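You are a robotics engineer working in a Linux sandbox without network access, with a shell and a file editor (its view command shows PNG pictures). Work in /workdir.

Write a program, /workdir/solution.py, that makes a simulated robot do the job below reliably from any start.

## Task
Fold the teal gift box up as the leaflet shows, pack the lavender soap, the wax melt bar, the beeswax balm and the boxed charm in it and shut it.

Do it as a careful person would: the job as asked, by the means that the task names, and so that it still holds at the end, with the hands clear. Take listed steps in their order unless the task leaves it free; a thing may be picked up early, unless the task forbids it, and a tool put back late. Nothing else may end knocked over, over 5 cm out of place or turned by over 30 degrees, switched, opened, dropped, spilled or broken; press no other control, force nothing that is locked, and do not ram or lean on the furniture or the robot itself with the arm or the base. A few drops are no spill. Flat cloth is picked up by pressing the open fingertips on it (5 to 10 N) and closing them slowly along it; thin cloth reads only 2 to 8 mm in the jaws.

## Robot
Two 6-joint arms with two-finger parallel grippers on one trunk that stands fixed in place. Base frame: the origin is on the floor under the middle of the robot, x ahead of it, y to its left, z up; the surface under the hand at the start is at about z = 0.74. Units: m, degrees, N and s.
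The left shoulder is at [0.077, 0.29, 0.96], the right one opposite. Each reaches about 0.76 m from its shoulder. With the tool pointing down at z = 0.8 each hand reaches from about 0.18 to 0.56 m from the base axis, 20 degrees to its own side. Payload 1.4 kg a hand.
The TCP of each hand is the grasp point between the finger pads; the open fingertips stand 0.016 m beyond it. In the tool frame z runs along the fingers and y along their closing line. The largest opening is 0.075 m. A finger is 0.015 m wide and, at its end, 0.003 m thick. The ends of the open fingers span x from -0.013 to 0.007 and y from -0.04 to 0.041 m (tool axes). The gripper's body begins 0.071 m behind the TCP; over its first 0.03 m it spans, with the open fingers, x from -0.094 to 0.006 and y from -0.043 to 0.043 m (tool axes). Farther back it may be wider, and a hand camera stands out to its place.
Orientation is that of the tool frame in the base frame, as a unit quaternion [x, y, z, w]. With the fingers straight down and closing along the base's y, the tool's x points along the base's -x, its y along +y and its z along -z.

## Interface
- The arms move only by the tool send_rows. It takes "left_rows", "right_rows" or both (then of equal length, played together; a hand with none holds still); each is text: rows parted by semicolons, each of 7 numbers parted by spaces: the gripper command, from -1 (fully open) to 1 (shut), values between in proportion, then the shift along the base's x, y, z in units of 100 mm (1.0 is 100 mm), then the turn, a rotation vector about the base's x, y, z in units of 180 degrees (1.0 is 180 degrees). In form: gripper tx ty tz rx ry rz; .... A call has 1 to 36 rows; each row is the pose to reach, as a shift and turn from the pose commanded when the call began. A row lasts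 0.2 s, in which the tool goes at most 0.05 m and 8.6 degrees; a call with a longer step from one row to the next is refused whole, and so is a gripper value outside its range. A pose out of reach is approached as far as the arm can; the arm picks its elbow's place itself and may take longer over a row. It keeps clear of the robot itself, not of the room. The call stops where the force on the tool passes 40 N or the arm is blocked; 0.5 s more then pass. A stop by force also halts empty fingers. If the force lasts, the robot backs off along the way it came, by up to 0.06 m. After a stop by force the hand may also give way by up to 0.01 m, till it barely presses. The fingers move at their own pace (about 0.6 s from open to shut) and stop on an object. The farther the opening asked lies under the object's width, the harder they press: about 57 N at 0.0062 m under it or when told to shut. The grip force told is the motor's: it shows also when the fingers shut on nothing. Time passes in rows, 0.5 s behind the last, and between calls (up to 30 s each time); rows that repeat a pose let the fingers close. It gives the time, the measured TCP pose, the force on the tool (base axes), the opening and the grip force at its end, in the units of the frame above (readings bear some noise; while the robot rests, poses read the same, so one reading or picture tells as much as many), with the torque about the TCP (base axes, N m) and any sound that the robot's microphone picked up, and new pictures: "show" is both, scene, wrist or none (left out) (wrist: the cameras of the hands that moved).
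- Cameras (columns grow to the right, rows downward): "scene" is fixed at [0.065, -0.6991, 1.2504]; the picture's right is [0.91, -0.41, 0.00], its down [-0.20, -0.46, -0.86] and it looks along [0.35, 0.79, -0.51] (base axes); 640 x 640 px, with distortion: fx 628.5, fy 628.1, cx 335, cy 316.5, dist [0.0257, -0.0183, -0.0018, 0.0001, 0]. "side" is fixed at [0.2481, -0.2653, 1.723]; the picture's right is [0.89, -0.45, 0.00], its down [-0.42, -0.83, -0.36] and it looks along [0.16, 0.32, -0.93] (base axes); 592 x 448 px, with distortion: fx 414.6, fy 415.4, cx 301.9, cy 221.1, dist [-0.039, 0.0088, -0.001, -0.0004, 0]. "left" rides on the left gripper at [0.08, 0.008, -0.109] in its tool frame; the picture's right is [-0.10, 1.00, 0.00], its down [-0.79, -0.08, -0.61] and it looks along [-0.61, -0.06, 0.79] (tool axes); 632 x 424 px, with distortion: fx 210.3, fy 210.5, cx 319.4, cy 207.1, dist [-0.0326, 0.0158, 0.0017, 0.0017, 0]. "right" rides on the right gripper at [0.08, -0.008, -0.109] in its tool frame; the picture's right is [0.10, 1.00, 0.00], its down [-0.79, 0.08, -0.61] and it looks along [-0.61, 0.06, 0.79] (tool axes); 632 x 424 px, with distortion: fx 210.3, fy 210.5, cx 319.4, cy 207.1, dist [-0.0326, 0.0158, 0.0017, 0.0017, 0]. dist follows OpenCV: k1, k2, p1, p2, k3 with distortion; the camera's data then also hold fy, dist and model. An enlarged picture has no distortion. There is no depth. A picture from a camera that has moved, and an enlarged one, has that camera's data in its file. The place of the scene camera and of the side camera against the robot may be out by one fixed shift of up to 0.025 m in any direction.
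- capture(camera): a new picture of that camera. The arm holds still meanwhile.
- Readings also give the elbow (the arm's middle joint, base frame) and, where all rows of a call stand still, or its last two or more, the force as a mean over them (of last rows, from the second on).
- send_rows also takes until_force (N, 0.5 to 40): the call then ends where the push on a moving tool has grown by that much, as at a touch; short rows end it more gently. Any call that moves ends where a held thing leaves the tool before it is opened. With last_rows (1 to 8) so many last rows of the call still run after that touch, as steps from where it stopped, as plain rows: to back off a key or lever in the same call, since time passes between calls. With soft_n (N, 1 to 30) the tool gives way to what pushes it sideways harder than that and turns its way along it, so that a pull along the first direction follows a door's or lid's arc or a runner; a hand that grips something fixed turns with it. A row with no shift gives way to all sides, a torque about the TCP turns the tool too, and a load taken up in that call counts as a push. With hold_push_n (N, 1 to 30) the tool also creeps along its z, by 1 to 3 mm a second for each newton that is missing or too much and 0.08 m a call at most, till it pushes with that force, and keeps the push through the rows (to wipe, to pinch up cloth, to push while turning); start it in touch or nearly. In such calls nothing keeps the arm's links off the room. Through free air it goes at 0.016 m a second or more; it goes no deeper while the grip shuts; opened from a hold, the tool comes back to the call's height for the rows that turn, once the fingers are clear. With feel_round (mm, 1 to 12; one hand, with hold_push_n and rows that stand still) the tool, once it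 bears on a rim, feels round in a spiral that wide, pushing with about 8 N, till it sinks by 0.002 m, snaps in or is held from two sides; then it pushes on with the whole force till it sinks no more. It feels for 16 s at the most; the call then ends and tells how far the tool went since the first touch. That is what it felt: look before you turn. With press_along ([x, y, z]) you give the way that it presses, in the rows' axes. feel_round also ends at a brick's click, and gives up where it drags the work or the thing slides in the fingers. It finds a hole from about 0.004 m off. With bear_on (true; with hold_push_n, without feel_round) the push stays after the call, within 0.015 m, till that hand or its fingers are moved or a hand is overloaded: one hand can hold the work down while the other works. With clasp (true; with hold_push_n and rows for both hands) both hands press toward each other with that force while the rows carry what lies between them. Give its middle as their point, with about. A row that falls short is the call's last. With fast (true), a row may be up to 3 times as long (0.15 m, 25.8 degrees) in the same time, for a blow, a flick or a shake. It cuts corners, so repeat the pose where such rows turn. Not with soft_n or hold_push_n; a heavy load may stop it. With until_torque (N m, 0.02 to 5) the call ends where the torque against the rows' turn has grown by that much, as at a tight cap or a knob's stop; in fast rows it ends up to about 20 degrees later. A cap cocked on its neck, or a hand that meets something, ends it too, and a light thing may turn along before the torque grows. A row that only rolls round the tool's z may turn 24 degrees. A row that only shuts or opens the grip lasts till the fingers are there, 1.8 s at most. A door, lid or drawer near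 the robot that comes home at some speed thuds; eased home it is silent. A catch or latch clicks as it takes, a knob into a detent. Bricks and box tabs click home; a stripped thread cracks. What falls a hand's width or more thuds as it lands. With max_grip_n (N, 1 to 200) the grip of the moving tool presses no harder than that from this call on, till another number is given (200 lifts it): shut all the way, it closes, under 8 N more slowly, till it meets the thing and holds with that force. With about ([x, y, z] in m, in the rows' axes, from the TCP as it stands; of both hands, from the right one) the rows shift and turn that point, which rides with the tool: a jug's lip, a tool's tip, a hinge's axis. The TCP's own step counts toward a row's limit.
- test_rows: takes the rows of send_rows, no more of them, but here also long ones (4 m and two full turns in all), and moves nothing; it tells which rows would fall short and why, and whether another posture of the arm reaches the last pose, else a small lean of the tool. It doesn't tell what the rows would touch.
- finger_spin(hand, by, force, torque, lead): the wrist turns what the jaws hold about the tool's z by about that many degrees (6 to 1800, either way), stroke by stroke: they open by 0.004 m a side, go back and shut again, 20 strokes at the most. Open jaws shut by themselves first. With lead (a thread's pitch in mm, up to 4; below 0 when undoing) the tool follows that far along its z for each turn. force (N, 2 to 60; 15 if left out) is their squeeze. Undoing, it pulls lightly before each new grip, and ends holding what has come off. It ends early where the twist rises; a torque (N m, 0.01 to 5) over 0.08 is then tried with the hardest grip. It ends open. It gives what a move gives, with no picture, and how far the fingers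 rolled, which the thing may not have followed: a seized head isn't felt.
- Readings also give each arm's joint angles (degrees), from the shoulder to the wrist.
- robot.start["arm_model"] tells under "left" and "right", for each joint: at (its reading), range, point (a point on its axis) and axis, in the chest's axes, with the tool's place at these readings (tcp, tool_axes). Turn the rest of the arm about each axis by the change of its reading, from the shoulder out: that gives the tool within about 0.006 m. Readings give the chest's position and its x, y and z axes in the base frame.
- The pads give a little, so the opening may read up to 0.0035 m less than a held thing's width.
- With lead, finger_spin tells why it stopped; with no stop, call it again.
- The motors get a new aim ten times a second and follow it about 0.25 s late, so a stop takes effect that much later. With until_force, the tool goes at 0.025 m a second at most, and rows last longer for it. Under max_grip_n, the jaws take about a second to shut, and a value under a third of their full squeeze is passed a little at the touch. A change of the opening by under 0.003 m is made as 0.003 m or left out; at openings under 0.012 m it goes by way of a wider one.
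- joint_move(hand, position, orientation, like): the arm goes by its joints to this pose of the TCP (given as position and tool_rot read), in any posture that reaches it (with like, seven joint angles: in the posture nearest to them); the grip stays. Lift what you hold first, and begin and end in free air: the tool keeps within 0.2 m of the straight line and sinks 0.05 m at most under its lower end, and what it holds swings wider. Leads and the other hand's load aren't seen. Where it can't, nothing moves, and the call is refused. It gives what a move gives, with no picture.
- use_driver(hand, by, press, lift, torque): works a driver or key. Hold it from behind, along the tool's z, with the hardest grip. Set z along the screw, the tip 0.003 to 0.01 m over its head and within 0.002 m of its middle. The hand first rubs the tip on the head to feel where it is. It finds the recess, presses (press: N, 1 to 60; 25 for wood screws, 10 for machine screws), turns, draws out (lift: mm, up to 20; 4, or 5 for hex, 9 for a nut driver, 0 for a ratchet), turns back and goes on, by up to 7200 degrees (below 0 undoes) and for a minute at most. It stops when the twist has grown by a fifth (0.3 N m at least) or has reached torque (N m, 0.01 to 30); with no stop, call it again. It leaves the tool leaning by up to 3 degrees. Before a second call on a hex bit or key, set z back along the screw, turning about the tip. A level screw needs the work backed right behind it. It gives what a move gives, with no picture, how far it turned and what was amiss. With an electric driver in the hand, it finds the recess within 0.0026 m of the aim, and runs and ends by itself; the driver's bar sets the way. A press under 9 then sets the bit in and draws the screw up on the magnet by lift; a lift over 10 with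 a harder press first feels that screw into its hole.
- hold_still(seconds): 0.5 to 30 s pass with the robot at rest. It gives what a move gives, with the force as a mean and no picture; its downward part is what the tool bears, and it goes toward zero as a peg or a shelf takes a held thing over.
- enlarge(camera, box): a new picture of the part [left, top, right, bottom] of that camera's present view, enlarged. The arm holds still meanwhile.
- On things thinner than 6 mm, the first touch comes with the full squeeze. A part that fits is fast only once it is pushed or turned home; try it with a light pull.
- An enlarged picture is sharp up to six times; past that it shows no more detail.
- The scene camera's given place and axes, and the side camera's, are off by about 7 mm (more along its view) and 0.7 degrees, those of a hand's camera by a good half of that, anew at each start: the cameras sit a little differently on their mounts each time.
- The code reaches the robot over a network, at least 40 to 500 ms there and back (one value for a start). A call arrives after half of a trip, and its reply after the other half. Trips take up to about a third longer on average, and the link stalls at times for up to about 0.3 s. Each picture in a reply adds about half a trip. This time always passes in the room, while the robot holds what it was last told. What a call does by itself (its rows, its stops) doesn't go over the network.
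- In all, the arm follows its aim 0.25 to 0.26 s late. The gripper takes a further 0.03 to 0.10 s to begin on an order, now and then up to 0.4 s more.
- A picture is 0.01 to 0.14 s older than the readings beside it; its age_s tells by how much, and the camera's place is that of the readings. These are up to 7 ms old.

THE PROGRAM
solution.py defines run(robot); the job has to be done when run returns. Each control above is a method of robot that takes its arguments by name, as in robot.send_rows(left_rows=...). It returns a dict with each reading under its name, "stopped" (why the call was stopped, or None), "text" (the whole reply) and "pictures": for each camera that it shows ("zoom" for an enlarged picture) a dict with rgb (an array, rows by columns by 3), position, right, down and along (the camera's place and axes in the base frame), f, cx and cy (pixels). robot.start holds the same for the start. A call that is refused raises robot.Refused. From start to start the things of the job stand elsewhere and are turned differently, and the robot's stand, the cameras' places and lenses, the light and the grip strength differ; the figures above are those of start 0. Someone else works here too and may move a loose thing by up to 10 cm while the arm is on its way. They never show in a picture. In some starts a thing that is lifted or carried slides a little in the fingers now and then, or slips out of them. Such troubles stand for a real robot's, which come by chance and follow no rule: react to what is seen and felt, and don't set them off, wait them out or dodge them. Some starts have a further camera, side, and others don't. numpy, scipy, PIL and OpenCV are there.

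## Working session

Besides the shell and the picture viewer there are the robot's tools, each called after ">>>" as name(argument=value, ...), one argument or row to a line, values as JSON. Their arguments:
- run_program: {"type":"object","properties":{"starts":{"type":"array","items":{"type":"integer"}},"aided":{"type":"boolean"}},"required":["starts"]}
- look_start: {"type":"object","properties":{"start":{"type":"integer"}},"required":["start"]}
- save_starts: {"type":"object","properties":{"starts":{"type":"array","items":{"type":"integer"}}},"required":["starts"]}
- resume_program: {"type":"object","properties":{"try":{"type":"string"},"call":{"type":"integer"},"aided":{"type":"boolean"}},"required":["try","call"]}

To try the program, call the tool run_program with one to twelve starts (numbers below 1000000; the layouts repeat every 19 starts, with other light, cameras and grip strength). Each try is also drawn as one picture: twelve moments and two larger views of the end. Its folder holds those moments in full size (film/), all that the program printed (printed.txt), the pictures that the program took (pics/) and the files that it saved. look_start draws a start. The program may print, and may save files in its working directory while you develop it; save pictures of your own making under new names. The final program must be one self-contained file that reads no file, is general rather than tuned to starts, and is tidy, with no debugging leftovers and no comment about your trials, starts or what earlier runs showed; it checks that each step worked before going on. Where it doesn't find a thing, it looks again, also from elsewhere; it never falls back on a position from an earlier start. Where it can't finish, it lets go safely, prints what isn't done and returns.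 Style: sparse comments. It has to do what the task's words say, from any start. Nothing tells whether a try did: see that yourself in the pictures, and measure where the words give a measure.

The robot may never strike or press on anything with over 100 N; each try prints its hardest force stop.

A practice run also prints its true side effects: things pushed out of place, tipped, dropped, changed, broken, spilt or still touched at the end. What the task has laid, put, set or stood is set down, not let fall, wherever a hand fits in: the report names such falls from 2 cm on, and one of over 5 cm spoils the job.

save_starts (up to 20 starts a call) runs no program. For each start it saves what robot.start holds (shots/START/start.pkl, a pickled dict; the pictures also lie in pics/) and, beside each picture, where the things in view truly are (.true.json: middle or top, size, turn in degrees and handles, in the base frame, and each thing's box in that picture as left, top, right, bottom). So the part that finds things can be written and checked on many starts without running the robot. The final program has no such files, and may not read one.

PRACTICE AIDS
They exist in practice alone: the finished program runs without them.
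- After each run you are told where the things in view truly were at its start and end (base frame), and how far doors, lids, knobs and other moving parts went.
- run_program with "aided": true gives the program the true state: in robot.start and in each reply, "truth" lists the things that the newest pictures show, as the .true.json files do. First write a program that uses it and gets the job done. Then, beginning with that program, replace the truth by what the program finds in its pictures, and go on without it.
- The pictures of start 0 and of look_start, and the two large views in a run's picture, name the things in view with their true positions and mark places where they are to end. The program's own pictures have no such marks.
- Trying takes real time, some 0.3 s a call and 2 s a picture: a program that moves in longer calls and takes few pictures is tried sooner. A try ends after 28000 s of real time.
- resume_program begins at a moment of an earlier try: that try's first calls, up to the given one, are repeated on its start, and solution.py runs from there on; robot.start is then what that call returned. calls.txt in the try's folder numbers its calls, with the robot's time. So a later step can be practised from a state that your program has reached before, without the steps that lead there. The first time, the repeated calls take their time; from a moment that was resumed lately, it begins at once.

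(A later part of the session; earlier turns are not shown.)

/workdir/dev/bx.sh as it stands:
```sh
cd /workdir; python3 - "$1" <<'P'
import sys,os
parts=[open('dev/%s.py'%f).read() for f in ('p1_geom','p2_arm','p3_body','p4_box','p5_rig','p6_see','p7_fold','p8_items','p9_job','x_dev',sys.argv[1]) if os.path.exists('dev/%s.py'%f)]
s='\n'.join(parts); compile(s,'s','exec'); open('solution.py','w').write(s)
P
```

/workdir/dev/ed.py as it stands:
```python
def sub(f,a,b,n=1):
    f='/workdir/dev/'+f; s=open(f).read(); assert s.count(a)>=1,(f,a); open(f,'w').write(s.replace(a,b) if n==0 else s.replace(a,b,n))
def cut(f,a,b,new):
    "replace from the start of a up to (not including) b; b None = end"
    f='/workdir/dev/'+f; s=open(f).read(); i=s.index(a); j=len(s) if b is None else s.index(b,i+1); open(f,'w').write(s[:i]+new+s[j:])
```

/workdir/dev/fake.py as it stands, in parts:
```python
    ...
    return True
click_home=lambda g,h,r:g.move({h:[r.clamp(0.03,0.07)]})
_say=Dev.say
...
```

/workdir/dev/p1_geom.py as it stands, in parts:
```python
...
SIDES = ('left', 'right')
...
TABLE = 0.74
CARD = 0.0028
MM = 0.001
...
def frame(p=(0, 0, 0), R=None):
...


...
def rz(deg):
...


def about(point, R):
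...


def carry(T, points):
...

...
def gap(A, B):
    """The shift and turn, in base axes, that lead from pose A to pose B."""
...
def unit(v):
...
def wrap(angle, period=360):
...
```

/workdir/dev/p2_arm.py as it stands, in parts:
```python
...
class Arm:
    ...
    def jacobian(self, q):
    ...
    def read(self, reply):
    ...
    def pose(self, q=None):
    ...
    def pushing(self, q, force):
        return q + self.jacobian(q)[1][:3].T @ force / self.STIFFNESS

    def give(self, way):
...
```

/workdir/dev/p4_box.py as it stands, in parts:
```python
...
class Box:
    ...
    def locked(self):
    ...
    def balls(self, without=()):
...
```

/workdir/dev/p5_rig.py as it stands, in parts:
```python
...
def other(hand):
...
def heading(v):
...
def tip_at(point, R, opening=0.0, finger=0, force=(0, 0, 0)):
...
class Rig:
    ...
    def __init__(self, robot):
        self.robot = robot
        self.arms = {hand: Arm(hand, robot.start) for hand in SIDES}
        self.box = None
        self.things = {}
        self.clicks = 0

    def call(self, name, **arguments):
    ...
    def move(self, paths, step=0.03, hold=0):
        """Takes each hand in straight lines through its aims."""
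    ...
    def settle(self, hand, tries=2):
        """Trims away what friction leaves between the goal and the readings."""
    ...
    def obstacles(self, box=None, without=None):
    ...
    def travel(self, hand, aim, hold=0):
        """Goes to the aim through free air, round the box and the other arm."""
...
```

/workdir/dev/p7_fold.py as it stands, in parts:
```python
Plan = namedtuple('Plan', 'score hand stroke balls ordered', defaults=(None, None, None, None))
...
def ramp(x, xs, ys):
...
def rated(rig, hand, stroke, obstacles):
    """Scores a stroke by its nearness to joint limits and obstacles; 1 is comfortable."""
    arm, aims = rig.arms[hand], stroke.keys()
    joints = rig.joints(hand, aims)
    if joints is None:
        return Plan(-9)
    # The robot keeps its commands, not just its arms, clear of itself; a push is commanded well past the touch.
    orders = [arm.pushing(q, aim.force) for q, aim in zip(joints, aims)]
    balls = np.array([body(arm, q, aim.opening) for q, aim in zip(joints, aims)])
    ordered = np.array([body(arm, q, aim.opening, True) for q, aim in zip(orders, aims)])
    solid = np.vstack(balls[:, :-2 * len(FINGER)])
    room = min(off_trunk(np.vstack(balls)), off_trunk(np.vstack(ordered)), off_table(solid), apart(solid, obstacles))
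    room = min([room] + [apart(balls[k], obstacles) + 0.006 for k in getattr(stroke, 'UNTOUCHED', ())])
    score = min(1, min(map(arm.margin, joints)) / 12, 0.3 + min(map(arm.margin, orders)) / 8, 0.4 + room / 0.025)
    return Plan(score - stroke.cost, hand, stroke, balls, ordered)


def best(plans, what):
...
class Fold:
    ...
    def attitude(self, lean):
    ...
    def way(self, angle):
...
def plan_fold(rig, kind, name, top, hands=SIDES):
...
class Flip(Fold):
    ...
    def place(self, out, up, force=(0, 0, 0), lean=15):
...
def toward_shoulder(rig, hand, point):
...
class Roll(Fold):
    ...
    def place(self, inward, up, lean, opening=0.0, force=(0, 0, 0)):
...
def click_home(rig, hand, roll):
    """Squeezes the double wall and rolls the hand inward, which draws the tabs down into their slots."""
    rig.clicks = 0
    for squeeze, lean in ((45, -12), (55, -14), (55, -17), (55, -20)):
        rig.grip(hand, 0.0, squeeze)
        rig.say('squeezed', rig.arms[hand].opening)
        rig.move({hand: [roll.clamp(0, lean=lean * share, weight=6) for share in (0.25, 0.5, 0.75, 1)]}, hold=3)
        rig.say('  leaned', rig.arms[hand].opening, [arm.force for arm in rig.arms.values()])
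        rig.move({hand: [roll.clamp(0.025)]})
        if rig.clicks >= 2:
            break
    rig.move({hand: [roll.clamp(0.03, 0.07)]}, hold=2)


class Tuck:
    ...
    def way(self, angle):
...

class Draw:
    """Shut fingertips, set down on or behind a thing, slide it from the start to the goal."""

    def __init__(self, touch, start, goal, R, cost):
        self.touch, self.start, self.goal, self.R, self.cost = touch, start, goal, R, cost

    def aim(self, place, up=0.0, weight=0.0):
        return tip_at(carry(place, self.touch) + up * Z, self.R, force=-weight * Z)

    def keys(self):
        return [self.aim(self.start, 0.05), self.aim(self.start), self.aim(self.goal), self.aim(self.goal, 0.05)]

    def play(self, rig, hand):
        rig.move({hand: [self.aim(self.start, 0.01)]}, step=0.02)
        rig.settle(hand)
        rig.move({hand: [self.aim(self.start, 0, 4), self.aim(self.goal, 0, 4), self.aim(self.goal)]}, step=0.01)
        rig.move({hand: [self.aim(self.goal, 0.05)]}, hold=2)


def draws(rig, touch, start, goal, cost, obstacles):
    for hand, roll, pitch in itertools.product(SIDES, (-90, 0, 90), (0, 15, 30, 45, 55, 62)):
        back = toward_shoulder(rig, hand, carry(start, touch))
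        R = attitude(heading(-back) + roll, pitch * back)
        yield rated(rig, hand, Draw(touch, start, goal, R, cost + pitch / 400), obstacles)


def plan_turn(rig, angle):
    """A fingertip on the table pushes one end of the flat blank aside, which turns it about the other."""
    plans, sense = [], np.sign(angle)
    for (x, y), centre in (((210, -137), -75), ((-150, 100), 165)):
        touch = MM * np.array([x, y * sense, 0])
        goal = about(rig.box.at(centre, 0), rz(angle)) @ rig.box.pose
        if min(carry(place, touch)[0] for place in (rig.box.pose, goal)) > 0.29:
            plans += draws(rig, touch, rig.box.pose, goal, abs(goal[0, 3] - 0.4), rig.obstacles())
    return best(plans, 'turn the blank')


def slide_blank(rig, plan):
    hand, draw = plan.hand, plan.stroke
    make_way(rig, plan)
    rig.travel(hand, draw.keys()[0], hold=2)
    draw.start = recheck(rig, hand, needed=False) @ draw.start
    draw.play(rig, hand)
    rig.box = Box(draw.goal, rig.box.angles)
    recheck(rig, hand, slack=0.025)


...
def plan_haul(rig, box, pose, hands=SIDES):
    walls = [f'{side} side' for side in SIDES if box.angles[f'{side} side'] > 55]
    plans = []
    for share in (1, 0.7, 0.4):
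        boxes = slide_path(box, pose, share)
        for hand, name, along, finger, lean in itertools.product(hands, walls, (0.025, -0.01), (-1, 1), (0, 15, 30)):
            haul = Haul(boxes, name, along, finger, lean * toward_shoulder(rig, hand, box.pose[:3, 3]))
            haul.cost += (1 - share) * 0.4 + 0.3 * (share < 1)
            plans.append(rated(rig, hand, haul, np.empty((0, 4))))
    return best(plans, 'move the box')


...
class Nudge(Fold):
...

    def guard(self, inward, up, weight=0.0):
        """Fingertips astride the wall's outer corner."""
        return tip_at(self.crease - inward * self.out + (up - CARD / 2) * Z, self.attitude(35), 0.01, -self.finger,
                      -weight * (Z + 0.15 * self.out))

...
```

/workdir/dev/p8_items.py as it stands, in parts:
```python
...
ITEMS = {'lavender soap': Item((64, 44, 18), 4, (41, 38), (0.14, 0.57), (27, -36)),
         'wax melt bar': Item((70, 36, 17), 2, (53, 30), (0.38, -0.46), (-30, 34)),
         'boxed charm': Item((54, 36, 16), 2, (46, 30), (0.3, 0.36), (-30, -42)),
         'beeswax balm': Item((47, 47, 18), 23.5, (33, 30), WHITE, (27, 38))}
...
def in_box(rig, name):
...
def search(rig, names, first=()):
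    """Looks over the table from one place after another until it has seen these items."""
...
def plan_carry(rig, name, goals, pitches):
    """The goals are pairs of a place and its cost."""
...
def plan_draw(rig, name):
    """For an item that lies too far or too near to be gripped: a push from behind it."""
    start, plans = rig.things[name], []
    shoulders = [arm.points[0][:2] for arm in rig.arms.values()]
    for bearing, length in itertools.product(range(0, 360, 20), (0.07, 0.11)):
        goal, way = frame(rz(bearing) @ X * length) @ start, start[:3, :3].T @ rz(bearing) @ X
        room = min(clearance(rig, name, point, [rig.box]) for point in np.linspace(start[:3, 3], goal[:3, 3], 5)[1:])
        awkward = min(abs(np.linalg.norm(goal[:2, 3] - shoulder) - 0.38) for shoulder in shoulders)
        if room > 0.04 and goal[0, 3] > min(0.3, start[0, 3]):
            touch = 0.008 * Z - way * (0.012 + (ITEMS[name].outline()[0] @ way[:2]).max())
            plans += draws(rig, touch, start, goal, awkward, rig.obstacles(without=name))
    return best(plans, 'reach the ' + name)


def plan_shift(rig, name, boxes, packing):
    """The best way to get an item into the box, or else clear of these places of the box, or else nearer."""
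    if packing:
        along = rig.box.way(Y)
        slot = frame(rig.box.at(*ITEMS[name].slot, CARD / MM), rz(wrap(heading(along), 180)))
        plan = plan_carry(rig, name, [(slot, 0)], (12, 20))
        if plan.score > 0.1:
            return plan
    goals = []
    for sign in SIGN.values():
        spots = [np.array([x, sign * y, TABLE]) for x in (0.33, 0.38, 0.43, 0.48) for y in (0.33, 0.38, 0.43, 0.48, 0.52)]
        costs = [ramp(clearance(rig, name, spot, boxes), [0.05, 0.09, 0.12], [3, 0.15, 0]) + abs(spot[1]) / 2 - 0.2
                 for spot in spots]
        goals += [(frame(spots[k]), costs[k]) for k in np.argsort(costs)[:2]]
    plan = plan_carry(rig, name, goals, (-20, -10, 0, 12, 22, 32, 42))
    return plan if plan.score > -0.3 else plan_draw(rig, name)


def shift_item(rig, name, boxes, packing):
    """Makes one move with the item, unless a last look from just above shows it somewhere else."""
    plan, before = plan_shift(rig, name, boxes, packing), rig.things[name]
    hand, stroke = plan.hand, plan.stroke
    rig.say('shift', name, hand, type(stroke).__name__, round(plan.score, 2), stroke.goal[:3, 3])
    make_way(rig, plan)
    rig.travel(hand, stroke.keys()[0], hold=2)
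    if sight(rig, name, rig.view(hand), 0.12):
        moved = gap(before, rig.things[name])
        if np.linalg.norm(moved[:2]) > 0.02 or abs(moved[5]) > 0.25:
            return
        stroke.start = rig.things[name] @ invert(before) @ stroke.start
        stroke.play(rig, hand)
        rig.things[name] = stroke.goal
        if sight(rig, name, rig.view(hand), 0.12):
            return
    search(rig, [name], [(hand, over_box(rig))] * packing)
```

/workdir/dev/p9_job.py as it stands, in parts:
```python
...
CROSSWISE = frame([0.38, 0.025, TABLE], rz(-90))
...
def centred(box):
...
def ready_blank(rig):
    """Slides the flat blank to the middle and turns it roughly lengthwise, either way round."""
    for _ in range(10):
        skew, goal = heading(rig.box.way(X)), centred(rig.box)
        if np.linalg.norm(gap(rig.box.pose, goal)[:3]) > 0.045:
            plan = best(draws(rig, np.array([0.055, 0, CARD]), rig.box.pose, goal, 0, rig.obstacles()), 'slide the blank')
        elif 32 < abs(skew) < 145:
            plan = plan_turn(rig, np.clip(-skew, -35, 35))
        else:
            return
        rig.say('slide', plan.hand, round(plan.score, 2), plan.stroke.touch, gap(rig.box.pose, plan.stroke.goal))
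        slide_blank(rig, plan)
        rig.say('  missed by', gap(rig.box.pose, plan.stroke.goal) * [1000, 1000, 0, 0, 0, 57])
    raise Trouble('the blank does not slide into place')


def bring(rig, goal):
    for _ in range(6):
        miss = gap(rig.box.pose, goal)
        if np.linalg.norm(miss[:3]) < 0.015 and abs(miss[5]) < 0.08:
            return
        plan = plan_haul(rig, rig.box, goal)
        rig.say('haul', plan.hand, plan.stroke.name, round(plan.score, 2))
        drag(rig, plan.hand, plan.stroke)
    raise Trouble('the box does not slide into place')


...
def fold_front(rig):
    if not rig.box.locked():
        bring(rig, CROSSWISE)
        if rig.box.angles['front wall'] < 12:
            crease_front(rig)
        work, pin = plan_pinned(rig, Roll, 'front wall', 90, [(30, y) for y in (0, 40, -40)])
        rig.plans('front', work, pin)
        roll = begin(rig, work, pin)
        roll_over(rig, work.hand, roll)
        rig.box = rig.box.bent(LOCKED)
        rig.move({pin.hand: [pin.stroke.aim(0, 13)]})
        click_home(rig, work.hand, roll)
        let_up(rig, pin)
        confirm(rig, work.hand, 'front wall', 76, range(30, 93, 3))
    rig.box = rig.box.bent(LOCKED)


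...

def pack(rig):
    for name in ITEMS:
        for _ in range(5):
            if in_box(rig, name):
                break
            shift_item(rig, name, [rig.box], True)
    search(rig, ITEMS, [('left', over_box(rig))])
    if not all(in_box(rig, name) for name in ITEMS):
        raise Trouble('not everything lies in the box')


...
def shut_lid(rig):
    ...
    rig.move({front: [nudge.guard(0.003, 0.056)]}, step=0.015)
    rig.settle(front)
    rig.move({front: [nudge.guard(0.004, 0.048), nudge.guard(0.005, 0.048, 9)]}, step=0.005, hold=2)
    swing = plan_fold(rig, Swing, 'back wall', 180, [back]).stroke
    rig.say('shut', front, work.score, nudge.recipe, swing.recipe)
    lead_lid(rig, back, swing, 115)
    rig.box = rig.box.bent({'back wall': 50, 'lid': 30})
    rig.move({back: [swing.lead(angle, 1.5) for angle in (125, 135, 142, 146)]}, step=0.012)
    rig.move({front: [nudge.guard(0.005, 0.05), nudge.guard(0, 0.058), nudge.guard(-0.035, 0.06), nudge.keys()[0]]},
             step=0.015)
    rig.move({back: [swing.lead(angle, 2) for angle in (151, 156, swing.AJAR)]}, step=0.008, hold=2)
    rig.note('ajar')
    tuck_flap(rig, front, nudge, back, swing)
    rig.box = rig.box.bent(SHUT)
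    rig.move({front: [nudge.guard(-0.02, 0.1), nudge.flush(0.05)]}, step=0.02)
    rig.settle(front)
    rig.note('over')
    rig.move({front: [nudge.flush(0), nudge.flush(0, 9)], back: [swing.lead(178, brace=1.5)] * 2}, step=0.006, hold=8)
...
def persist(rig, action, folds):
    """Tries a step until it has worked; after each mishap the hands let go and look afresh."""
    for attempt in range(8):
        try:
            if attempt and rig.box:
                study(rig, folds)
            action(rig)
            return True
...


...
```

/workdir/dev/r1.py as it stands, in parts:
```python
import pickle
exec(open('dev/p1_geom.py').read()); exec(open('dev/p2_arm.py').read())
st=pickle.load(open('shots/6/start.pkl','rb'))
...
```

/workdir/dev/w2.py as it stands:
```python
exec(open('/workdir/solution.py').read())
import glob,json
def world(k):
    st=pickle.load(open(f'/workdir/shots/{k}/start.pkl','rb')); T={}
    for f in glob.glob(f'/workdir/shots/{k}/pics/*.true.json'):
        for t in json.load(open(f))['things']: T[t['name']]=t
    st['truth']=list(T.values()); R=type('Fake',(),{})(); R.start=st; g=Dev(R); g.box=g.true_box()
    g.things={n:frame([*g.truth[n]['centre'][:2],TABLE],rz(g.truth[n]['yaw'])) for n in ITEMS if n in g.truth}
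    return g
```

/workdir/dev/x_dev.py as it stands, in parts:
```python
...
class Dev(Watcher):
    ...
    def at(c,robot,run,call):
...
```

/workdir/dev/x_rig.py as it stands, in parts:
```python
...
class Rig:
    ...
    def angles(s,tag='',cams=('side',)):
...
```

```bash
cd /workdir; rm -rf dev/bak3; mkdir dev/bak3; cp dev/p*.py dev/x_dev.py dev/bak3; python3 - <<'E'
import sys; sys.path.insert(0,'dev')
from ed import *
sub('p2_arm.py','''        return q + self.jacobian(q)[1][:3].T @ force / self.STIFFNESS
''','''        """The order for this push; one that leads the tool by much more would count as a blocked arm."""
        J = self.jacobian(q)[1][:3]
        lead = J.T @ force / self.STIFFNESS
        return q + lead * 0.122 / max(0.122, np.linalg.norm(J @ lead))
''')
cut('p7_fold.py','class Draw:','def slide_blank','''class Draw:
    """Shut fingertips, set down on or behind a thing, slide it from the start to the goal."""

    def __init__(self, touch, weight, start, goal, R, cost):
        self.touch, self.weight, self.start, self.goal, self.cost = touch, weight, start, goal, cost
        self.R = start[:3, :3].T @ R

    def aim(self, place, up=0.0, force=(0, 0, 0)):
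        return tip_at(carry(place, self.touch) + up * Z, place[:3, :3] @ self.R, force=force)

    def keys(self):
        return [self.aim(self.start, 0.05), self.aim(self.start), self.aim(self.goal), self.aim(self.goal, 0.05)]

    def play(self, rig, hand):
        pull = 0.7 * unit(carry(self.goal, self.touch) - carry(self.start, self.touch)) - Z
        rig.move({hand: [self.aim(self.start, 0.01)]}, step=0.02)
        rig.settle(hand)
        rig.move({hand: [self.aim(self.start, 0, -self.weight * Z), self.aim(self.start, 0, self.weight * pull),
                         self.aim(self.goal, 0, self.weight * pull), self.aim(self.goal)]}, step=0.01)
        rig.move({hand: [self.aim(self.goal, 0.05)]}, hold=2)


def draws(rig, touch, weight, start, goal, cost, obstacles):
    spot = carry(start, touch)
    for hand, roll in itertools.product(SIDES, (-90, 0, 90)):
        back = toward_shoulder(rig, hand, spot)
        leans = [pitch * X for pitch in (15, 30, 40)] if spot[0] < 0.24 else [pitch * back for pitch in (15, 30, 45, 55, 62)]
        for lean in [0 * X, *leans]:
            R = attitude(heading(-back) + roll, lean)
            yield rated(rig, hand, Draw(touch, weight, start, goal, R, cost + np.linalg.norm(lean) / 400), obstacles)


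def blank_draws(rig, x, goal):
    """Ways to drag the flat blank by this point of its middle line, without sending it far across the table."""
    cost = ramp(Box(goal).balls()[:, 0].max(), [0.66, 0.74], [0, 0.6])
    return draws(rig, np.array([MM * x, 0, CARD]), 5, rig.box.pose, goal, cost, rig.obstacles())


def plan_turn(rig, angle):
    """Dragging one end of the blank aside turns it about the other."""
    return best([plan for end, centre in ((230, -50), (-110, 165)) for plan in
                 blank_draws(rig, end, about(rig.box.at(centre, 0), rz(angle)) @ rig.box.pose)], 'turn the blank')


''')
sub('p9_job.py',"best(draws(rig, np.array([0.055, 0, CARD]), rig.box.pose, goal, 0, rig.obstacles()), 'slide the blank')","best(blank_draws(rig, 55, goal), 'slide the blank')")
sub('p9_job.py',"np.clip(-skew, -35, 35)","np.clip(15 * np.sign(skew) - skew, -40, 40)")
sub('p8_items.py',"touch = 0.008 * Z","touch = 0.007 * Z")
sub('p8_items.py',"draws(rig, touch, start, goal, awkward,","draws(rig, touch, 1, start, goal, awkward,")
sub('p8_items.py',"goal[0, 3] > min(0.3, start[0, 3]):","goal[0, 3] > min(0.3, start[0, 3] + 0.02):")
# guard
sub('p7_fold.py','''    def guard(self, inward, up, weight=0.0):
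        """Fingertips astride the wall's outer corner."""
        return tip_at(self.crease - inward * self.out + (up - CARD / 2) * Z, self.attitude(35), 0.01, -self.finger,''','''    def guard(self, inward, up, weight=0.0, opening=0.01):
        """Fingertips astride the wall's outer corner."""
        return tip_at(self.crease - inward * self.out + (up - CARD / 2) * Z, self.attitude(35), opening, -self.finger,''')
sub('p9_job.py','''    rig.move({front: [nudge.guard(0.005, 0.05), nudge.guard(0, 0.058), nudge.guard(-0.035, 0.06), nudge.keys()[0]]},
             step=0.015)''','''    rig.move({front: [nudge.guard(*place, opening=0.016) for place in ((0.005, 0.05), (0, 0.058), (-0.035, 0.06))]},
             step=0.015)
    rig.move({front: [nudge.keys()[0]]}, step=0.015)''')
# clicks
sub('p7_fold.py','''    rig.clicks = 0
    for squeeze''','''    for squeeze''')
sub('p9_job.py','''    if not rig.box.locked():
        bring(rig, CROSSWISE)
''','''    if rig.box.angles['front wall'] < 76:
        rig.clicks = 0
    if rig.clicks < 2:
        bring(rig, CROSSWISE)
''')
sub('p9_job.py','''def bring(rig, goal):
    for _ in range(6):
        miss = gap(rig.box.pose, goal)
        if np.linalg.norm(miss[:3]) < 0.015 and abs(miss[5]) < 0.08:''','''def bring(rig, goal, slack=0.015):
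    for _ in range(6):
        miss = gap(rig.box.pose, goal)
        if np.linalg.norm(miss[:3]) < slack and abs(miss[5]) < 5.3 * slack:''')
sub('p9_job.py','''    bring(rig, CROSSWISE)
    work = plan_fold(rig, Nudge''','''    bring(rig, CROSSWISE, 0.028)
    work = plan_fold(rig, Nudge''')
E
sh dev/bx.sh e16; cat > /tmp/a.py <<'E'
exec(open('/workdir/dev/w2.py').read())
g=world(13); box=g.box; g.box=Box(frame([1.5,0,TABLE])); name='wax melt bar'
for x,y,yaw in [(0.209,0.185,-75),(0.19,0.1,90),(0.19,0.3,90),(0.17,0.2,90),(0.17,0.4,45),(0.2,0.45,90),(0.2,0,90),(0.6,0,90),(0.65,0,90),(0.7,0,90),(0.7,0.1,90),(0.72,0.3,90),(0.75,0.3,90),(0.7,0.5,90),(0.78,0.3,0)]:
    g.things={name:frame([x,y,TABLE],rz(yaw))}; t=time.time()
    try: p=plan_draw(g,name); print(x,y,yaw,p.hand,round(p.score,2),p.stroke.goal[:2,3],p.stroke.keys()[0].pose[:3,2],round(time.time()-t))
    except Trouble as e: print(x,y,yaw,e)
g=world(13); p=plan_draw(g,name);print(p.hand,round(p.score,2),p.stroke.goal[:2,3],p.stroke.keys()[0].pose[:3,:3])
g.things={}
for skew in (-140,-110,-76,-37,37,70,100,140):
  for d in ((0,0),(0.04,0),(-0.04,0),(0,0.04)):
    b=Box(frame([0,0,TABLE],rz(skew))); g.box=Box(frame([*d,0])@centred(b))
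    p=plan_turn(g,np.clip(15*np.sign(skew)-skew,-40,40)); print(skew,p.hand[0],round(p.score,2),p.stroke.touch[0],p.stroke.goal[:2,3],end=' | ')
  print()
E
time python3 /tmp/a.py
```

```text
0.209 0.185 -75 left 0.62 [0.26 0.09] [-0.64 -0.   -0.77] 2
0.19 0.1 90 left 0.04 [0.23 0.04] [-0.5   0.   -0.87] 2
0.19 0.3 90 left -0.1 [0.3 0.3] [-0.5   0.   -0.87] 2
0.17 0.2 90 left -0.24 [0.23 0.1 ] [-0.64 -0.   -0.77] 2
0.17 0.4 45 no hand can reach the wax melt bar
0.2 0.45 90 left 0.23 [0.26 0.55] [-0.64 -0.   -0.77] 2
0.2 0 90 right 0.3 [ 0.24 -0.06] [-0.64 -0.   -0.77] 2
0.6 0 90 right 0.8 [0.5  0.04] [ 0.45  0.22 -0.87] 7
0.65 0 90 right 0.71 [0.55 0.04] [ 0.64  0.29 -0.71] 8
0.7 0 90 right 0.62 [0.65 0.1 ] [ 0.76  0.29 -0.57] 8
0.7 0.1 90 left 0.7 [0.59 0.1 ] [ 0.68 -0.2  -0.71] 7
0.72 0.3 90 left 0.72 [0.61 0.3 ] [ 0.71 -0.   -0.71] 7
0.75 0.3 90 left 0.66 [0.64 0.3 ] [ 0.82  0.   -0.57] 7
0.7 0.5 90 left 0.7 [0.59 0.5 ] [ 0.68  0.2  -0.71] 8
0.78 0.3 0 left 0.51 [0.79 0.37] [ 0.82 -0.04 -0.57] 9
left 0.52 [0.26 0.28] [[-0.48  0.6  -0.64]
 [ 0.78  0.62 -0.  ]
 [ 0.4  -0.5  -0.77]]
-140 l 1.0 -0.11 [0.31 0.06] | -140 r 1.0 0.23 [ 0.48 -0.02] | -140 l 1.0 -0.11 [0.27 0.06] | -140 l 1.0 -0.11 [0.31 0.1 ] | 
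-110 r 1.0 0.23 [0.44 0.  ] | -110 l 1.0 -0.11 [ 0.34 -0.  ] | -110 r 1.0 0.23 [0.4 0. ] | -110 r 1.0 0.23 [0.44 0.04] | 
-76 r 0.69 0.23 [0.4  0.02] | -76 l 1.0 -0.11 [ 0.32 -0.06] | -76 r 0.96 0.23 [0.36 0.02] | -76 r 0.69 0.23 [0.4  0.06] | 
-37 r 1.0 -0.11 [ 0.35 -0.06] | -37 l 0.7 -0.11 [ 0.39 -0.06] | -37 r 0.96 0.23 [0.34 0.02] | -37 r 1.0 -0.11 [ 0.35 -0.02] | 
37 l 1.0 -0.11 [0.35 0.06] | 37 l 0.7 -0.11 [0.39 0.06] | 37 l 0.96 0.23 [ 0.34 -0.02] | 37 l 1.0 -0.11 [0.35 0.1 ] | 
70 l 0.62 0.23 [ 0.4  -0.02] | 70 r 1.0 -0.11 [0.33 0.07] | 70 l 0.96 0.23 [ 0.36 -0.02] | 70 l 0.62 0.23 [0.4  0.02] | 
100 l 1.0 0.23 [ 0.41 -0.01] | 100 r 1.0 -0.11 [0.3  0.02] | 100 l 1.0 0.23 [ 0.37 -0.01] | 100 l 1.0 0.23 [0.41 0.03] | 
140 r 1.0 -0.11 [ 0.31 -0.06] | 140 l 1.0 0.23 [0.48 0.02] | 140 r 1.0 -0.11 [ 0.27 -0.06] | 140 r 1.0 -0.11 [ 0.31 -0.02] | 
real	1m29.326s
user	1m29.312s
sys	0m0.143s
```

```bash
cd /workdir; python3 - <<'E'
import sys; sys.path.insert(0,'dev')
from ed import *
sub('p8_items.py',"if room > 0.04 and goal[0, 3] > min(0.3, start[0, 3] + 0.02):","if room > 0.04 and goal[0, 3] > min(0.3, start[0, 3] + 0.02) and abs(goal[1, 3]) < 0.52:")
sub('p7_fold.py','''    return Plan(score - stroke.cost, hand, stroke, balls, ordered)
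''','''    score -= stroke.cost
    return Plan(score - rig.whim * rig.chance.random() * max(score - 0.3, 0), hand, stroke, balls, ordered)
''')
sub('p5_rig.py','''        self.clicks = 0
''','''        self.seated = set()
        self.clicks = 0
        # With some whim, a stroke that keeps failing gives way to another good one.
        self.whim, self.chance = 0, np.random.default_rng(0)
''')
sub('p9_job.py','''        try:
            if attempt and rig.box:''','''        rig.whim = attempt > 1
        try:
            if attempt and rig.box:''')
sub('p7_fold.py','''    plans = []
    for share in (1, 0.7, 0.4):''','''    places, plans = (0.025, -0.01) if box.angles['back wall'] < 10 else (-0.03,), []
    for share in (1, 0.7, 0.4):''')
sub('p7_fold.py',"itertools.product(hands, walls, (0.025, -0.01), (-1, 1), (0, 15, 30))","itertools.product(hands, walls, places, (-1, 1), (0, 15, 30))")
cut('p8_items.py','def plan_shift','    goals = []','''def plan_packing(rig, name):
    slot = frame(rig.box.at(*ITEMS[name].slot, CARD / MM), rz(wrap(heading(rig.box.way(Y)), 180)))
    plan = plan_carry(rig, name, [(slot, 0)], (12, 20))
    return plan if plan.score > 0.1 else None


def plan_aside(rig, name, boxes):
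    """The best way to get an item clear of these places of the box, or else to where it can be gripped."""
''')
sub('p8_items.py',"plan, before = plan_shift(rig, name, boxes, packing), rig.things[name]","plan, before = packing and plan_packing(rig, name) or plan_aside(rig, name, boxes), rig.things[name]")
sub('p8_items.py','''        stroke.play(rig, hand)
        rig.things[name] = stroke.goal
''','''        if in_box(rig, name):
            rig.seated.add(name)
        stroke.play(rig, hand)
        rig.things[name] = stroke.goal
        if in_box(rig, name):
            rig.seated.add(name)
''')
cut('p9_job.py','def pack(rig)','    search(rig, ITEMS, [(','''def pack(rig):
    """An item that has slipped into the box is taken once more and set in its place, if the fingers fit round it."""
    for name in ITEMS:
        for _ in range(6):
            if in_box(rig, name) and (name in rig.seated or not plan_packing(rig, name)):
                break
            shift_item(rig, name, [rig.box], True)
''')
sub('fake.py',"click_home=lambda","take_wall=lambda g,h,haul,squeeze=0:(g.travel(h,haul.aim(g.box,0.03,0.05)),g.move({h:[haul.aim(g.box)]}))\nclick_home=lambda")
E
sh dev/bx.sh e16; (timeout 550 python3 dev/fake.py 3 5 10 > /tmp/f1.txt 2>&1 &) ; timeout 550 python3 dev/fake.py 10 13 > /tmp/f2.txt 2>&1; cut -c1-150 /tmp/f1.txt /tmp/f2.txt
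```

```text
===== 5
14 shift lavender soap right Carry 0.71 [ 0.48 -0.43  0.74]
26 shift boxed charm right Carry 0.86 [ 0.33 -0.48  0.74]
36 shift beeswax balm right Carry -0.18 [ 0.43 -0.52  0.74]
46 slide left 1.0 [0.06 0.   0.  ] [-0.05 -0.14  0.    0.    0.    0.  ]
50 slide right 1.0 [0.23 0.   0.  ] [0.03 0.   0.   0.   0.   0.7 ]
55 slide right 1.0 [0.06 0.   0.  ] [-0.07 -0.    0.    0.    0.    0.  ]
59 slide right 0.62 [0.23 0.   0.  ] [0.03 0.02 0.   0.   0.   0.7 ]
pry left side left 1.0 (0, 1, 8) pin 0.85 22 [105. -65.] [-0.07  0.25 -0.97]
left side left 1.0 (0, 1, 8) pin 0.89 22 [  0. -25.] [ 0.14  0.11 -0.98]
pry right side right 1.0 (0, -1, 8) pin 0.81 21 [105.  65.] [-0.06 -0.34 -0.94]
right side right 1.0 (0, -1, 8) pin 0.93 22 [ 0. 25.] [ 0.05 -0.17 -0.98]
time 301.1000000000002 133 22
===== 10
14 shift lavender soap left Carry 0.98 [0.33 0.33 0.74]
24 shift wax melt bar left Carry 0.91 [0.48 0.33 0.74]
34 shift boxed charm right Carry 0.92 [ 0.33 -0.43  0.74]
44 slide left 0.85 [-0.11  0.    0.  ] [-0.03 -0.06  0.    0.    0.    0.38]
48 slide right 0.79 [0.06 0.   0.  ] [0.01 0.07 0.   0.   0.   0.  ]
pry left side left 1.0 (0, 1, 8) pin 0.83 22 [105. -65.] [-0.    0.17 -0.98]
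left side left 1.0 (0, 1, 8) pin 0.93 22 [  0. -25.] [ 0.08  0.16 -0.98]
pry right side right 1.0 (0, -1, 8) pin 0.81 21 [105.  65.] [-0.06 -0.34 -0.94]
right side right 1.0 (0, -1, 8) pin 0.93 22 [ 0. 25.] [ 0.05 -0.17 -0.98]
time 258.90000000000015 123 15
===== 13
14 shift lavender soap left Carry 0.98 [0.33 0.33 0.74]
24 shift wax melt bar left Draw 0.52 [0.26 0.28 0.74]
28 shift wax melt bar left Carry 0.9 [0.48 0.33 0.74]
38 shift boxed charm right Carry 0.83 [ 0.33 -0.43  0.74]
48 shift beeswax balm right Carry 0.25 [ 0.48 -0.43  0.74]
58 slide left 0.83 [0.06 0.   0.  ] [0.06 0.03 0.   0.   0.   0.  ]
pry left side left 0.99 (0, 1, 8) pin 0.75 22 [  0. -55.] [ 0.03  0.5  -0.87]
left side left 1.0 (0, 1, 8) pin 0.94 22 [  0. -25.] [-0.14  0.23 -0.96]
pry right side right 1.0 (0, -1, 8) pin 0.81 21 [105.  65.] [-0.06 -0.34 -0.94]
right side right 1.0 (0, -1, 8) pin 0.93 22 [ 0. 25.] [ 0.05 -0.17 -0.98]
left back ear left 0.87 (-75, array([-10.57,   5.68,   0.  ])) pin 0.81 14 [150. -40.] [ 0.09  0.42 -0.9 ]
left front ear left 0.76 (-120, array([-0.,  0.,  0.])) pin 0.98 14 [ 25. -35.] [-0.05  0.17 -0.98]
right back ear right 0.87 (-75, array([-10.57,  -5.68,   0.  ])) pin 0.81 14 [150.  40.] [ 0.26 -0.33 -0.91]
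right front ear right 0.76 (-120, array([-0., -0.,  0.])) pin 0.98 14 [25. 35.] [-0.06 -0.16 -0.98]
pry left lid wing left 0.95 (0, 1, 22) pin 0.81 19 [195. -68.] [ 0.1   0.33 -0.94]
left lid wing left 1.0 (0, 1, 8) pin 0.82 18 [195. -20.] [ 0.22  0.24 -0.94]
pry right lid wing right 0.95 (0, -1, 22) pin 0.61 21 [130.  68.] [ 0.22 -0.45 -0.87]
right lid wing right 1.0 (0, -1, 8) pin 0.82 18 [195.  20.] [ 0.2  -0.25 -0.95]
front left 1.0 (0, 1, 8) pin 0.66 22 [30.  0.] [ 0.12  0.49 -0.87]
pry lid flap right 1.0 (0, -1, 8) pin 0.91 22 [30.  0.] [-0.05 -0.22 -0.97]
lid flap right 1.0 (0, -1, 8) pin 0.82 18 [195.   0.] [ 0.13 -0.31 -0.94]
back right 1.0 (0, -1, 8) pin 0.93 14 [0. 0.] [-0.08 -0.16 -0.98]
325 shift lavender soap left Carry 1.0 [ 0.34 -0.    0.74]
335 shift wax melt bar left Carry 1.0 [0.41 0.06 0.74]
345 shift boxed charm right Carry 1.0 [0.34 0.05 0.74]
356 shift beeswax balm right Carry 1.0 [ 0.42 -0.    0.74]
371 shut left 1.0 ('front wall', 108, 0, 1, 8) ('back wall', 180, 0, -1, 15)
time 874.4999999999994 394 47
```

```bash
cd /workdir; sed -i 's/for x in (0.33, 0.38, 0.43, 0.48) for y in (0.33, 0.38, 0.43, 0.48, 0.52)\]/for x in np.arange(0.33, 0.54, 0.05) for y in np.arange(0.32, 0.53, 0.05)]/' dev/p8_items.py; sh dev/bx.sh e16; grep -n "np.arange(0.33" solution.py
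```

```text
1721:        spots = [np.array([x, sign * y, TABLE]) for x in np.arange(0.33, 0.54, 0.05) for y in np.arange(0.32, 0.53, 0.05)]
```

>>> run_program(
  starts=[19,20,21,22,24,25,29,31,32,34,35,37],
  aided=true,
)

```text
start 19: the program ran to its end; ended at 1114 s after 568 calls; force stops 0; side effects: none; picture: runs/068_start19/film.png
truly, at the start (base frame, m): teal gift box middle [0.317, 0.004, 0.741], turned -65.0 degrees; lavender soap middle [0.261, 0.251, 0.749], turned -127.0 degrees; teal gift box inside top [0.319, 0.005, 0.743], turned -65.0 degrees; wax melt bar middle [0.441, 0.378, 0.748], turned -127.0 degrees; beeswax balm middle [0.372, -0.203, 0.749], turned 160.0 degrees; boxed charm middle [0.341, -0.312, 0.748], turned 166.0 degrees; teal gift box right front ear middle [0.274, -0.142, 0.741], turned to -0.0 degrees (shut 90.0, open 0.0); teal gift box right side middle [0.366, -0.099, 0.741], turned to 0.0 degrees (shut 90.0, open 0.0); teal gift box left side middle [0.268, 0.108, 0.741], turned to 0.0 degrees (shut 90.0, open 0.0); teal gift box left back ear middle [0.358, 0.15, 0.741], turned to 0.0 degrees (shut 90.0, open 0.0); teal gift box front wall middle [0.228, -0.038, 0.741], turned to -0.0 degrees (shut 90.0, open 0.0); teal gift box wall top middle [0.204, -0.049, 0.741], turned to -0.0 degrees (shut 90.0, open 0.0); teal gift box inner wall middle [0.181, -0.06, 0.741], turned to -0.0 degrees (shut 90.0, open 0.0); teal gift box back wall middle [0.407, 0.047, 0.741], turned to -0.0 degrees (shut 90.0, open 0.0); teal gift box right back ear middle [0.455, -0.056, 0.741], turned to 0.0 degrees (shut 90.0, open 0.0); teal gift box left front ear middle [0.176, 0.064, 0.741], turned to -0.0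 degrees (shut 90.0, open 0.0)
truly, at the end (base frame, m): teal gift box middle [0.382, 0.027, 0.741], turned 177.0 degrees; teal gift box inside top [0.382, 0.025, 0.743], turned 177.0 degrees; beeswax balm middle [0.422, -0.003, 0.752], turned 156.0 degrees; teal gift box wall top middle [0.386, 0.1, 0.787], turned to 82.1 degrees (shut 90.0, open 0.0); teal gift box right front ear middle [0.323, 0.103, 0.764], turned to 89.6 degrees (shut 90.0, open 0.0); teal gift box front wall middle [0.386, 0.103, 0.764], turned to 89.4 degrees (shut 90.0, open 0.0); teal gift box inner wall middle [0.386, 0.096, 0.765], turned to 96.9 degrees (shut 90.0, open 0.0); teal gift box lid flap middle [0.386, 0.092, 0.768], turned to 86.8 degrees (shut 90.0, open 0.0); teal gift box back wall middle [0.379, -0.051, 0.764], turned to 87.2 degrees (shut 90.0, open 0.0); teal gift box right back ear middle [0.313, -0.044, 0.764], turned to 89.4 degrees (shut 90.0, open 0.0); teal gift box right side middle [0.291, 0.031, 0.764], turned to 90.2 degrees (shut 90.0, open 0.0); teal gift box right lid wing middle [0.299, 0.026, 0.77], turned to 100.9 degrees (shut 90.0, open 0.0); teal gift box lid middle [0.382, 0.02, 0.786], turned to 92.7 degrees (shut 90.0, open 0.0); teal gift box left side middle [0.474, 0.022, 0.764], turned to 90.2 degrees (shut 90.0, open 0.0)
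truly, parts that move: teal gift box right front ear turns from 90 (shut) to 0 (open) degrees: -0 at the start, -76.1 to 140.5 on the way, 89.6 at the end; teal gift box right side turns from 90 (shut) to 0 (open) degrees: 0 at the start, 0 to 160 on the way, 90.2 at the end; teal gift box left side turns from 90 (shut) to 0 (open) degrees: 0 at the start, 0 to 159.7 on the way, 90.2 at the end; teal gift box left back ear turns from 90 (shut) to 0 (open) degrees: 0 at the start, -75.3 to 158.4 on the way, 89.4 at the end; teal gift box front wall turns from 90 (shut) to 0 (open) degrees: -0 at the start, -0 to 90.6 on the way, 89.4 at the end; teal gift box wall top turns from 90 (shut) to 0 (open) degrees: -0 at the start, -0.1 to 97.7 on the way, 82.1 at the end; teal gift box inner wall turns from 90 (shut) to 0 (open) degrees: -0 at the start, -0 to 108.5 on the way, 96.9 at the end; teal gift box back wall turns from 90 (shut) to 0 (open) degrees: -0 at the start, -2.2 to 90.6 on the way, 87.2 at the end

start 20: the program ran to its end; ended at 1188 s after 574 calls; force stops 0; side effects: none; picture: runs/068_start20/film.png
truly, at the start (base frame, m): teal gift box middle [0.321, 0.095, 0.741], turned -108.0 degrees; lavender soap middle [0.514, 0.29, 0.749], turned 64.0 degrees; teal gift box inside top [0.323, 0.095, 0.743], turned -108.0 degrees; wax melt bar middle [0.379, 0.326, 0.748], turned -154.0 degrees; beeswax balm middle [0.261, -0.265, 0.749], turned -57.0 degrees; boxed charm middle [0.303, -0.178, 0.748], turned -28.0 degrees; teal gift box right side middle [0.286, -0.013, 0.741], turned to 0.0 degrees (shut 90.0, open 0.0); teal gift box right front ear middle [0.189, 0.019, 0.741], turned to -0.0 degrees (shut 90.0,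 open 0.0); teal gift box right back ear middle [0.379, -0.044, 0.741], turned to 0.0 degrees (shut 90.0, open 0.0); teal gift box front wall middle [0.227, 0.126, 0.741], turned to -0.0 degrees (shut 90.0, open 0.0); teal gift box back wall middle [0.416, 0.064, 0.741], turned to -0.0 degrees (shut 90.0, open 0.0); teal gift box wall top middle [0.203, 0.135, 0.741], turned to -0.0 degrees (shut 90.0, open 0.0); teal gift box right lid wing middle [0.475, -0.065, 0.741], turned to 0.0 degrees (shut 90.0, open 0.0); teal gift box inner wall middle [0.179, 0.143, 0.741], turned to 0.0 degrees (shut 90.0, open 0.0); teal gift box lid middle [0.505, 0.034, 0.741], turned to 0.0 degrees (shut 90.0, open 0.0); teal gift box left side middle [0.357, 0.204, 0.741], turned to 0.0 degrees (shut 90.0, open 0.0)
truly, at the end (base frame, m): teal gift box middle [0.382, 0.023, 0.741], turned 180.0 degrees; teal gift box inside top [0.382, 0.021, 0.743], turned 180.0 degrees; teal gift box wall top middle [0.382, 0.096, 0.787], turned to 81.9 degrees (shut 90.0, open 0.0); teal gift box right front ear middle [0.319, 0.096, 0.764], turned to 89.6 degrees (shut 90.0, open 0.0); teal gift box front wall middle [0.382, 0.1, 0.764], turned to 89.4 degrees (shut 90.0, open 0.0); teal gift box inner wall middle [0.382, 0.093, 0.765], turned to 97.1 degrees (shut 90.0, open 0.0); teal gift box lid flap middle [0.382, 0.088, 0.768], turned to 86.8 degrees (shut 90.0, open 0.0); teal gift box right back ear middle [0.316, -0.051, 0.764], turned to 89.4 degrees (shut 90.0, open 0.0); teal gift box back wall middle [0.382, -0.055, 0.764], turned to 87.2 degrees (shut 90.0, open 0.0); teal gift box lid middle [0.382, 0.016, 0.787], turned to 92.7 degrees (shut 90.0, open 0.0); teal gift box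 right lid wing middle [0.298, 0.019, 0.77], turned to 100.8 degrees (shut 90.0, open 0.0); teal gift box right side middle [0.29, 0.023, 0.764], turned to 90.1 degrees (shut 90.0, open 0.0); teal gift box left side middle [0.473, 0.023, 0.764], turned to 89.4 degrees (shut 90.0, open 0.0)
truly, parts that move: teal gift box right side turns from 90 (shut) to 0 (open) degrees: 0 at the start, 0 to 159.2 on the way, 90.1 at the end; teal gift box right front ear turns from 90 (shut) to 0 (open) degrees: -0 at the start, -73.7 to 144 on the way, 89.6 at the end; teal gift box right back ear turns from 90 (shut) to 0 (open) degrees: 0 at the start, -73.7 to 154.7 on the way, 89.4 at the end; teal gift box front wall turns from 90 (shut) to 0 (open) degrees: -0 at the start, -0 to 90.6 on the way, 89.4 at the end; teal gift box back wall turns from 90 (shut) to 0 (open) degrees: -0 at the start, -1.8 to 90.6 on the way, 87.2 at the end; teal gift box wall top turns from 90 (shut) to 0 (open) degrees: -0 at the start, -0 to 97.4 on the way, 81.9 at the end; teal gift box right lid wing turns from 90 (shut) to 0 (open) degrees: 0 at the start, 0 to 172 on the way, 100.8 at the end; teal gift box inner wall turns from 90 (shut) to 0 (open) degrees: 0 at the start, 0 to 100.2 on the way, 97.1 at the end

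start 21: the program ran to its end; ended at 1329 s after 628 calls; force stops 0; side effects: none; picture: runs/068_start21/film.png
truly, at the start (base frame, m): teal gift box middle [0.392, -0.037, 0.741], turned 110.0 degrees; lavender soap middle [0.286, 0.209, 0.749], turned 164.0 degrees; teal gift box inside top [0.39, -0.038, 0.743], turned 110.0 degrees; wax melt bar middle [0.603, 0.116, 0.748], turned -96.0 degrees; beeswax balm middle [0.43, -0.444, 0.749], turned -173.0 degrees; boxed charm middle [0.622, -0.157, 0.748], turned 121.0 degrees; teal gift box left back ear middle [0.338, -0.178, 0.741], turned to 0.0 degrees (shut 90.0, open 0.0); teal gift box right side middle [0.353, 0.07, 0.741], turned to 0.0 degrees (shut 90.0, open 0.0); teal gift box left side middle [0.431, -0.144, 0.741], turned to 0.0 degrees (shut 90.0, open 0.0); teal gift box right back ear middle [0.261, 0.036, 0.741], turned to 0.0 degrees (shut 90.0, open 0.0); teal gift box back wall middle [0.299, -0.071, 0.741], turned to -0.0 degrees (shut 90.0, open 0.0); teal gift box left lid wing middle [0.243, -0.202, 0.741], turned to 0.0 degrees (shut 90.0, open 0.0); teal gift box right front ear middle [0.449, 0.105, 0.741], turned to -0.0 degrees (shut 90.0, open 0.0); teal gift box lid middle [0.21, -0.103, 0.741], turned to -0.0 degrees (shut 90.0, open 0.0); teal gift box left front ear middle [0.527, -0.11, 0.741], turned to -0.0 degrees (shut 90.0, open 0.0); teal gift box right lid wing middle [0.172, -0.006, 0.741], turned to 0.0 degrees (shut 90.0, open 0.0)
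truly, at the end (base frame, m): teal gift box middle [0.378, 0.034, 0.741], turned 179.0 degrees; teal gift box inside top [0.378, 0.032, 0.743], turned 179.0 degrees; boxed charm middle [0.34, 0.063, 0.751], turned 179.0 degrees; teal gift box wall top middle [0.379, 0.108, 0.787], turned to 80.8 degrees (shut 90.0, open 0.0); teal gift box right front ear middle [0.316, 0.109, 0.764], turned to 89.6 degrees (shut 90.0, open 0.0); teal gift box front wall middle [0.379, 0.111, 0.764], turned to 89.4 degrees (shut 90.0, open 0.0); teal gift box inner wall middle [0.379, 0.104, 0.765], turned to 98.2 degrees (shut 90.0, open 0.0); teal gift box lid flap middle [0.379, 0.099, 0.768], turned to 86.7 degrees (shut 90.0, open 0.0); teal gift box left front ear middle [0.442, 0.106, 0.764], turned to 89.6 degrees (shut 90.0, open 0.0); teal gift box back wall middle [0.376, -0.044, 0.764], turned to 87.3 degrees (shut 90.0, open 0.0); teal gift box right back ear middle [0.31, -0.038, 0.764], turned to 89.4 degrees (shut 90.0, open 0.0); teal gift box lid middle [0.378, 0.027, 0.786], turned to 92.8 degrees (shut 90.0, open 0.0); teal gift box right lid wing middle [0.294, 0.031, 0.77], turned to 101.5 degrees (shut 90.0, open 0.0); teal gift box right side middle [0.286, 0.036, 0.764], turned to 90.2 degrees (shut 90.0, open 0.0); teal gift box left back ear middle [0.442, -0.041, 0.764], turned to 89.4 degrees (shut 90.0, open 0.0); teal gift box left side middle [0.469, 0.032, 0.764], turned to 90.2 degrees (shut 90.0, open 0.0)
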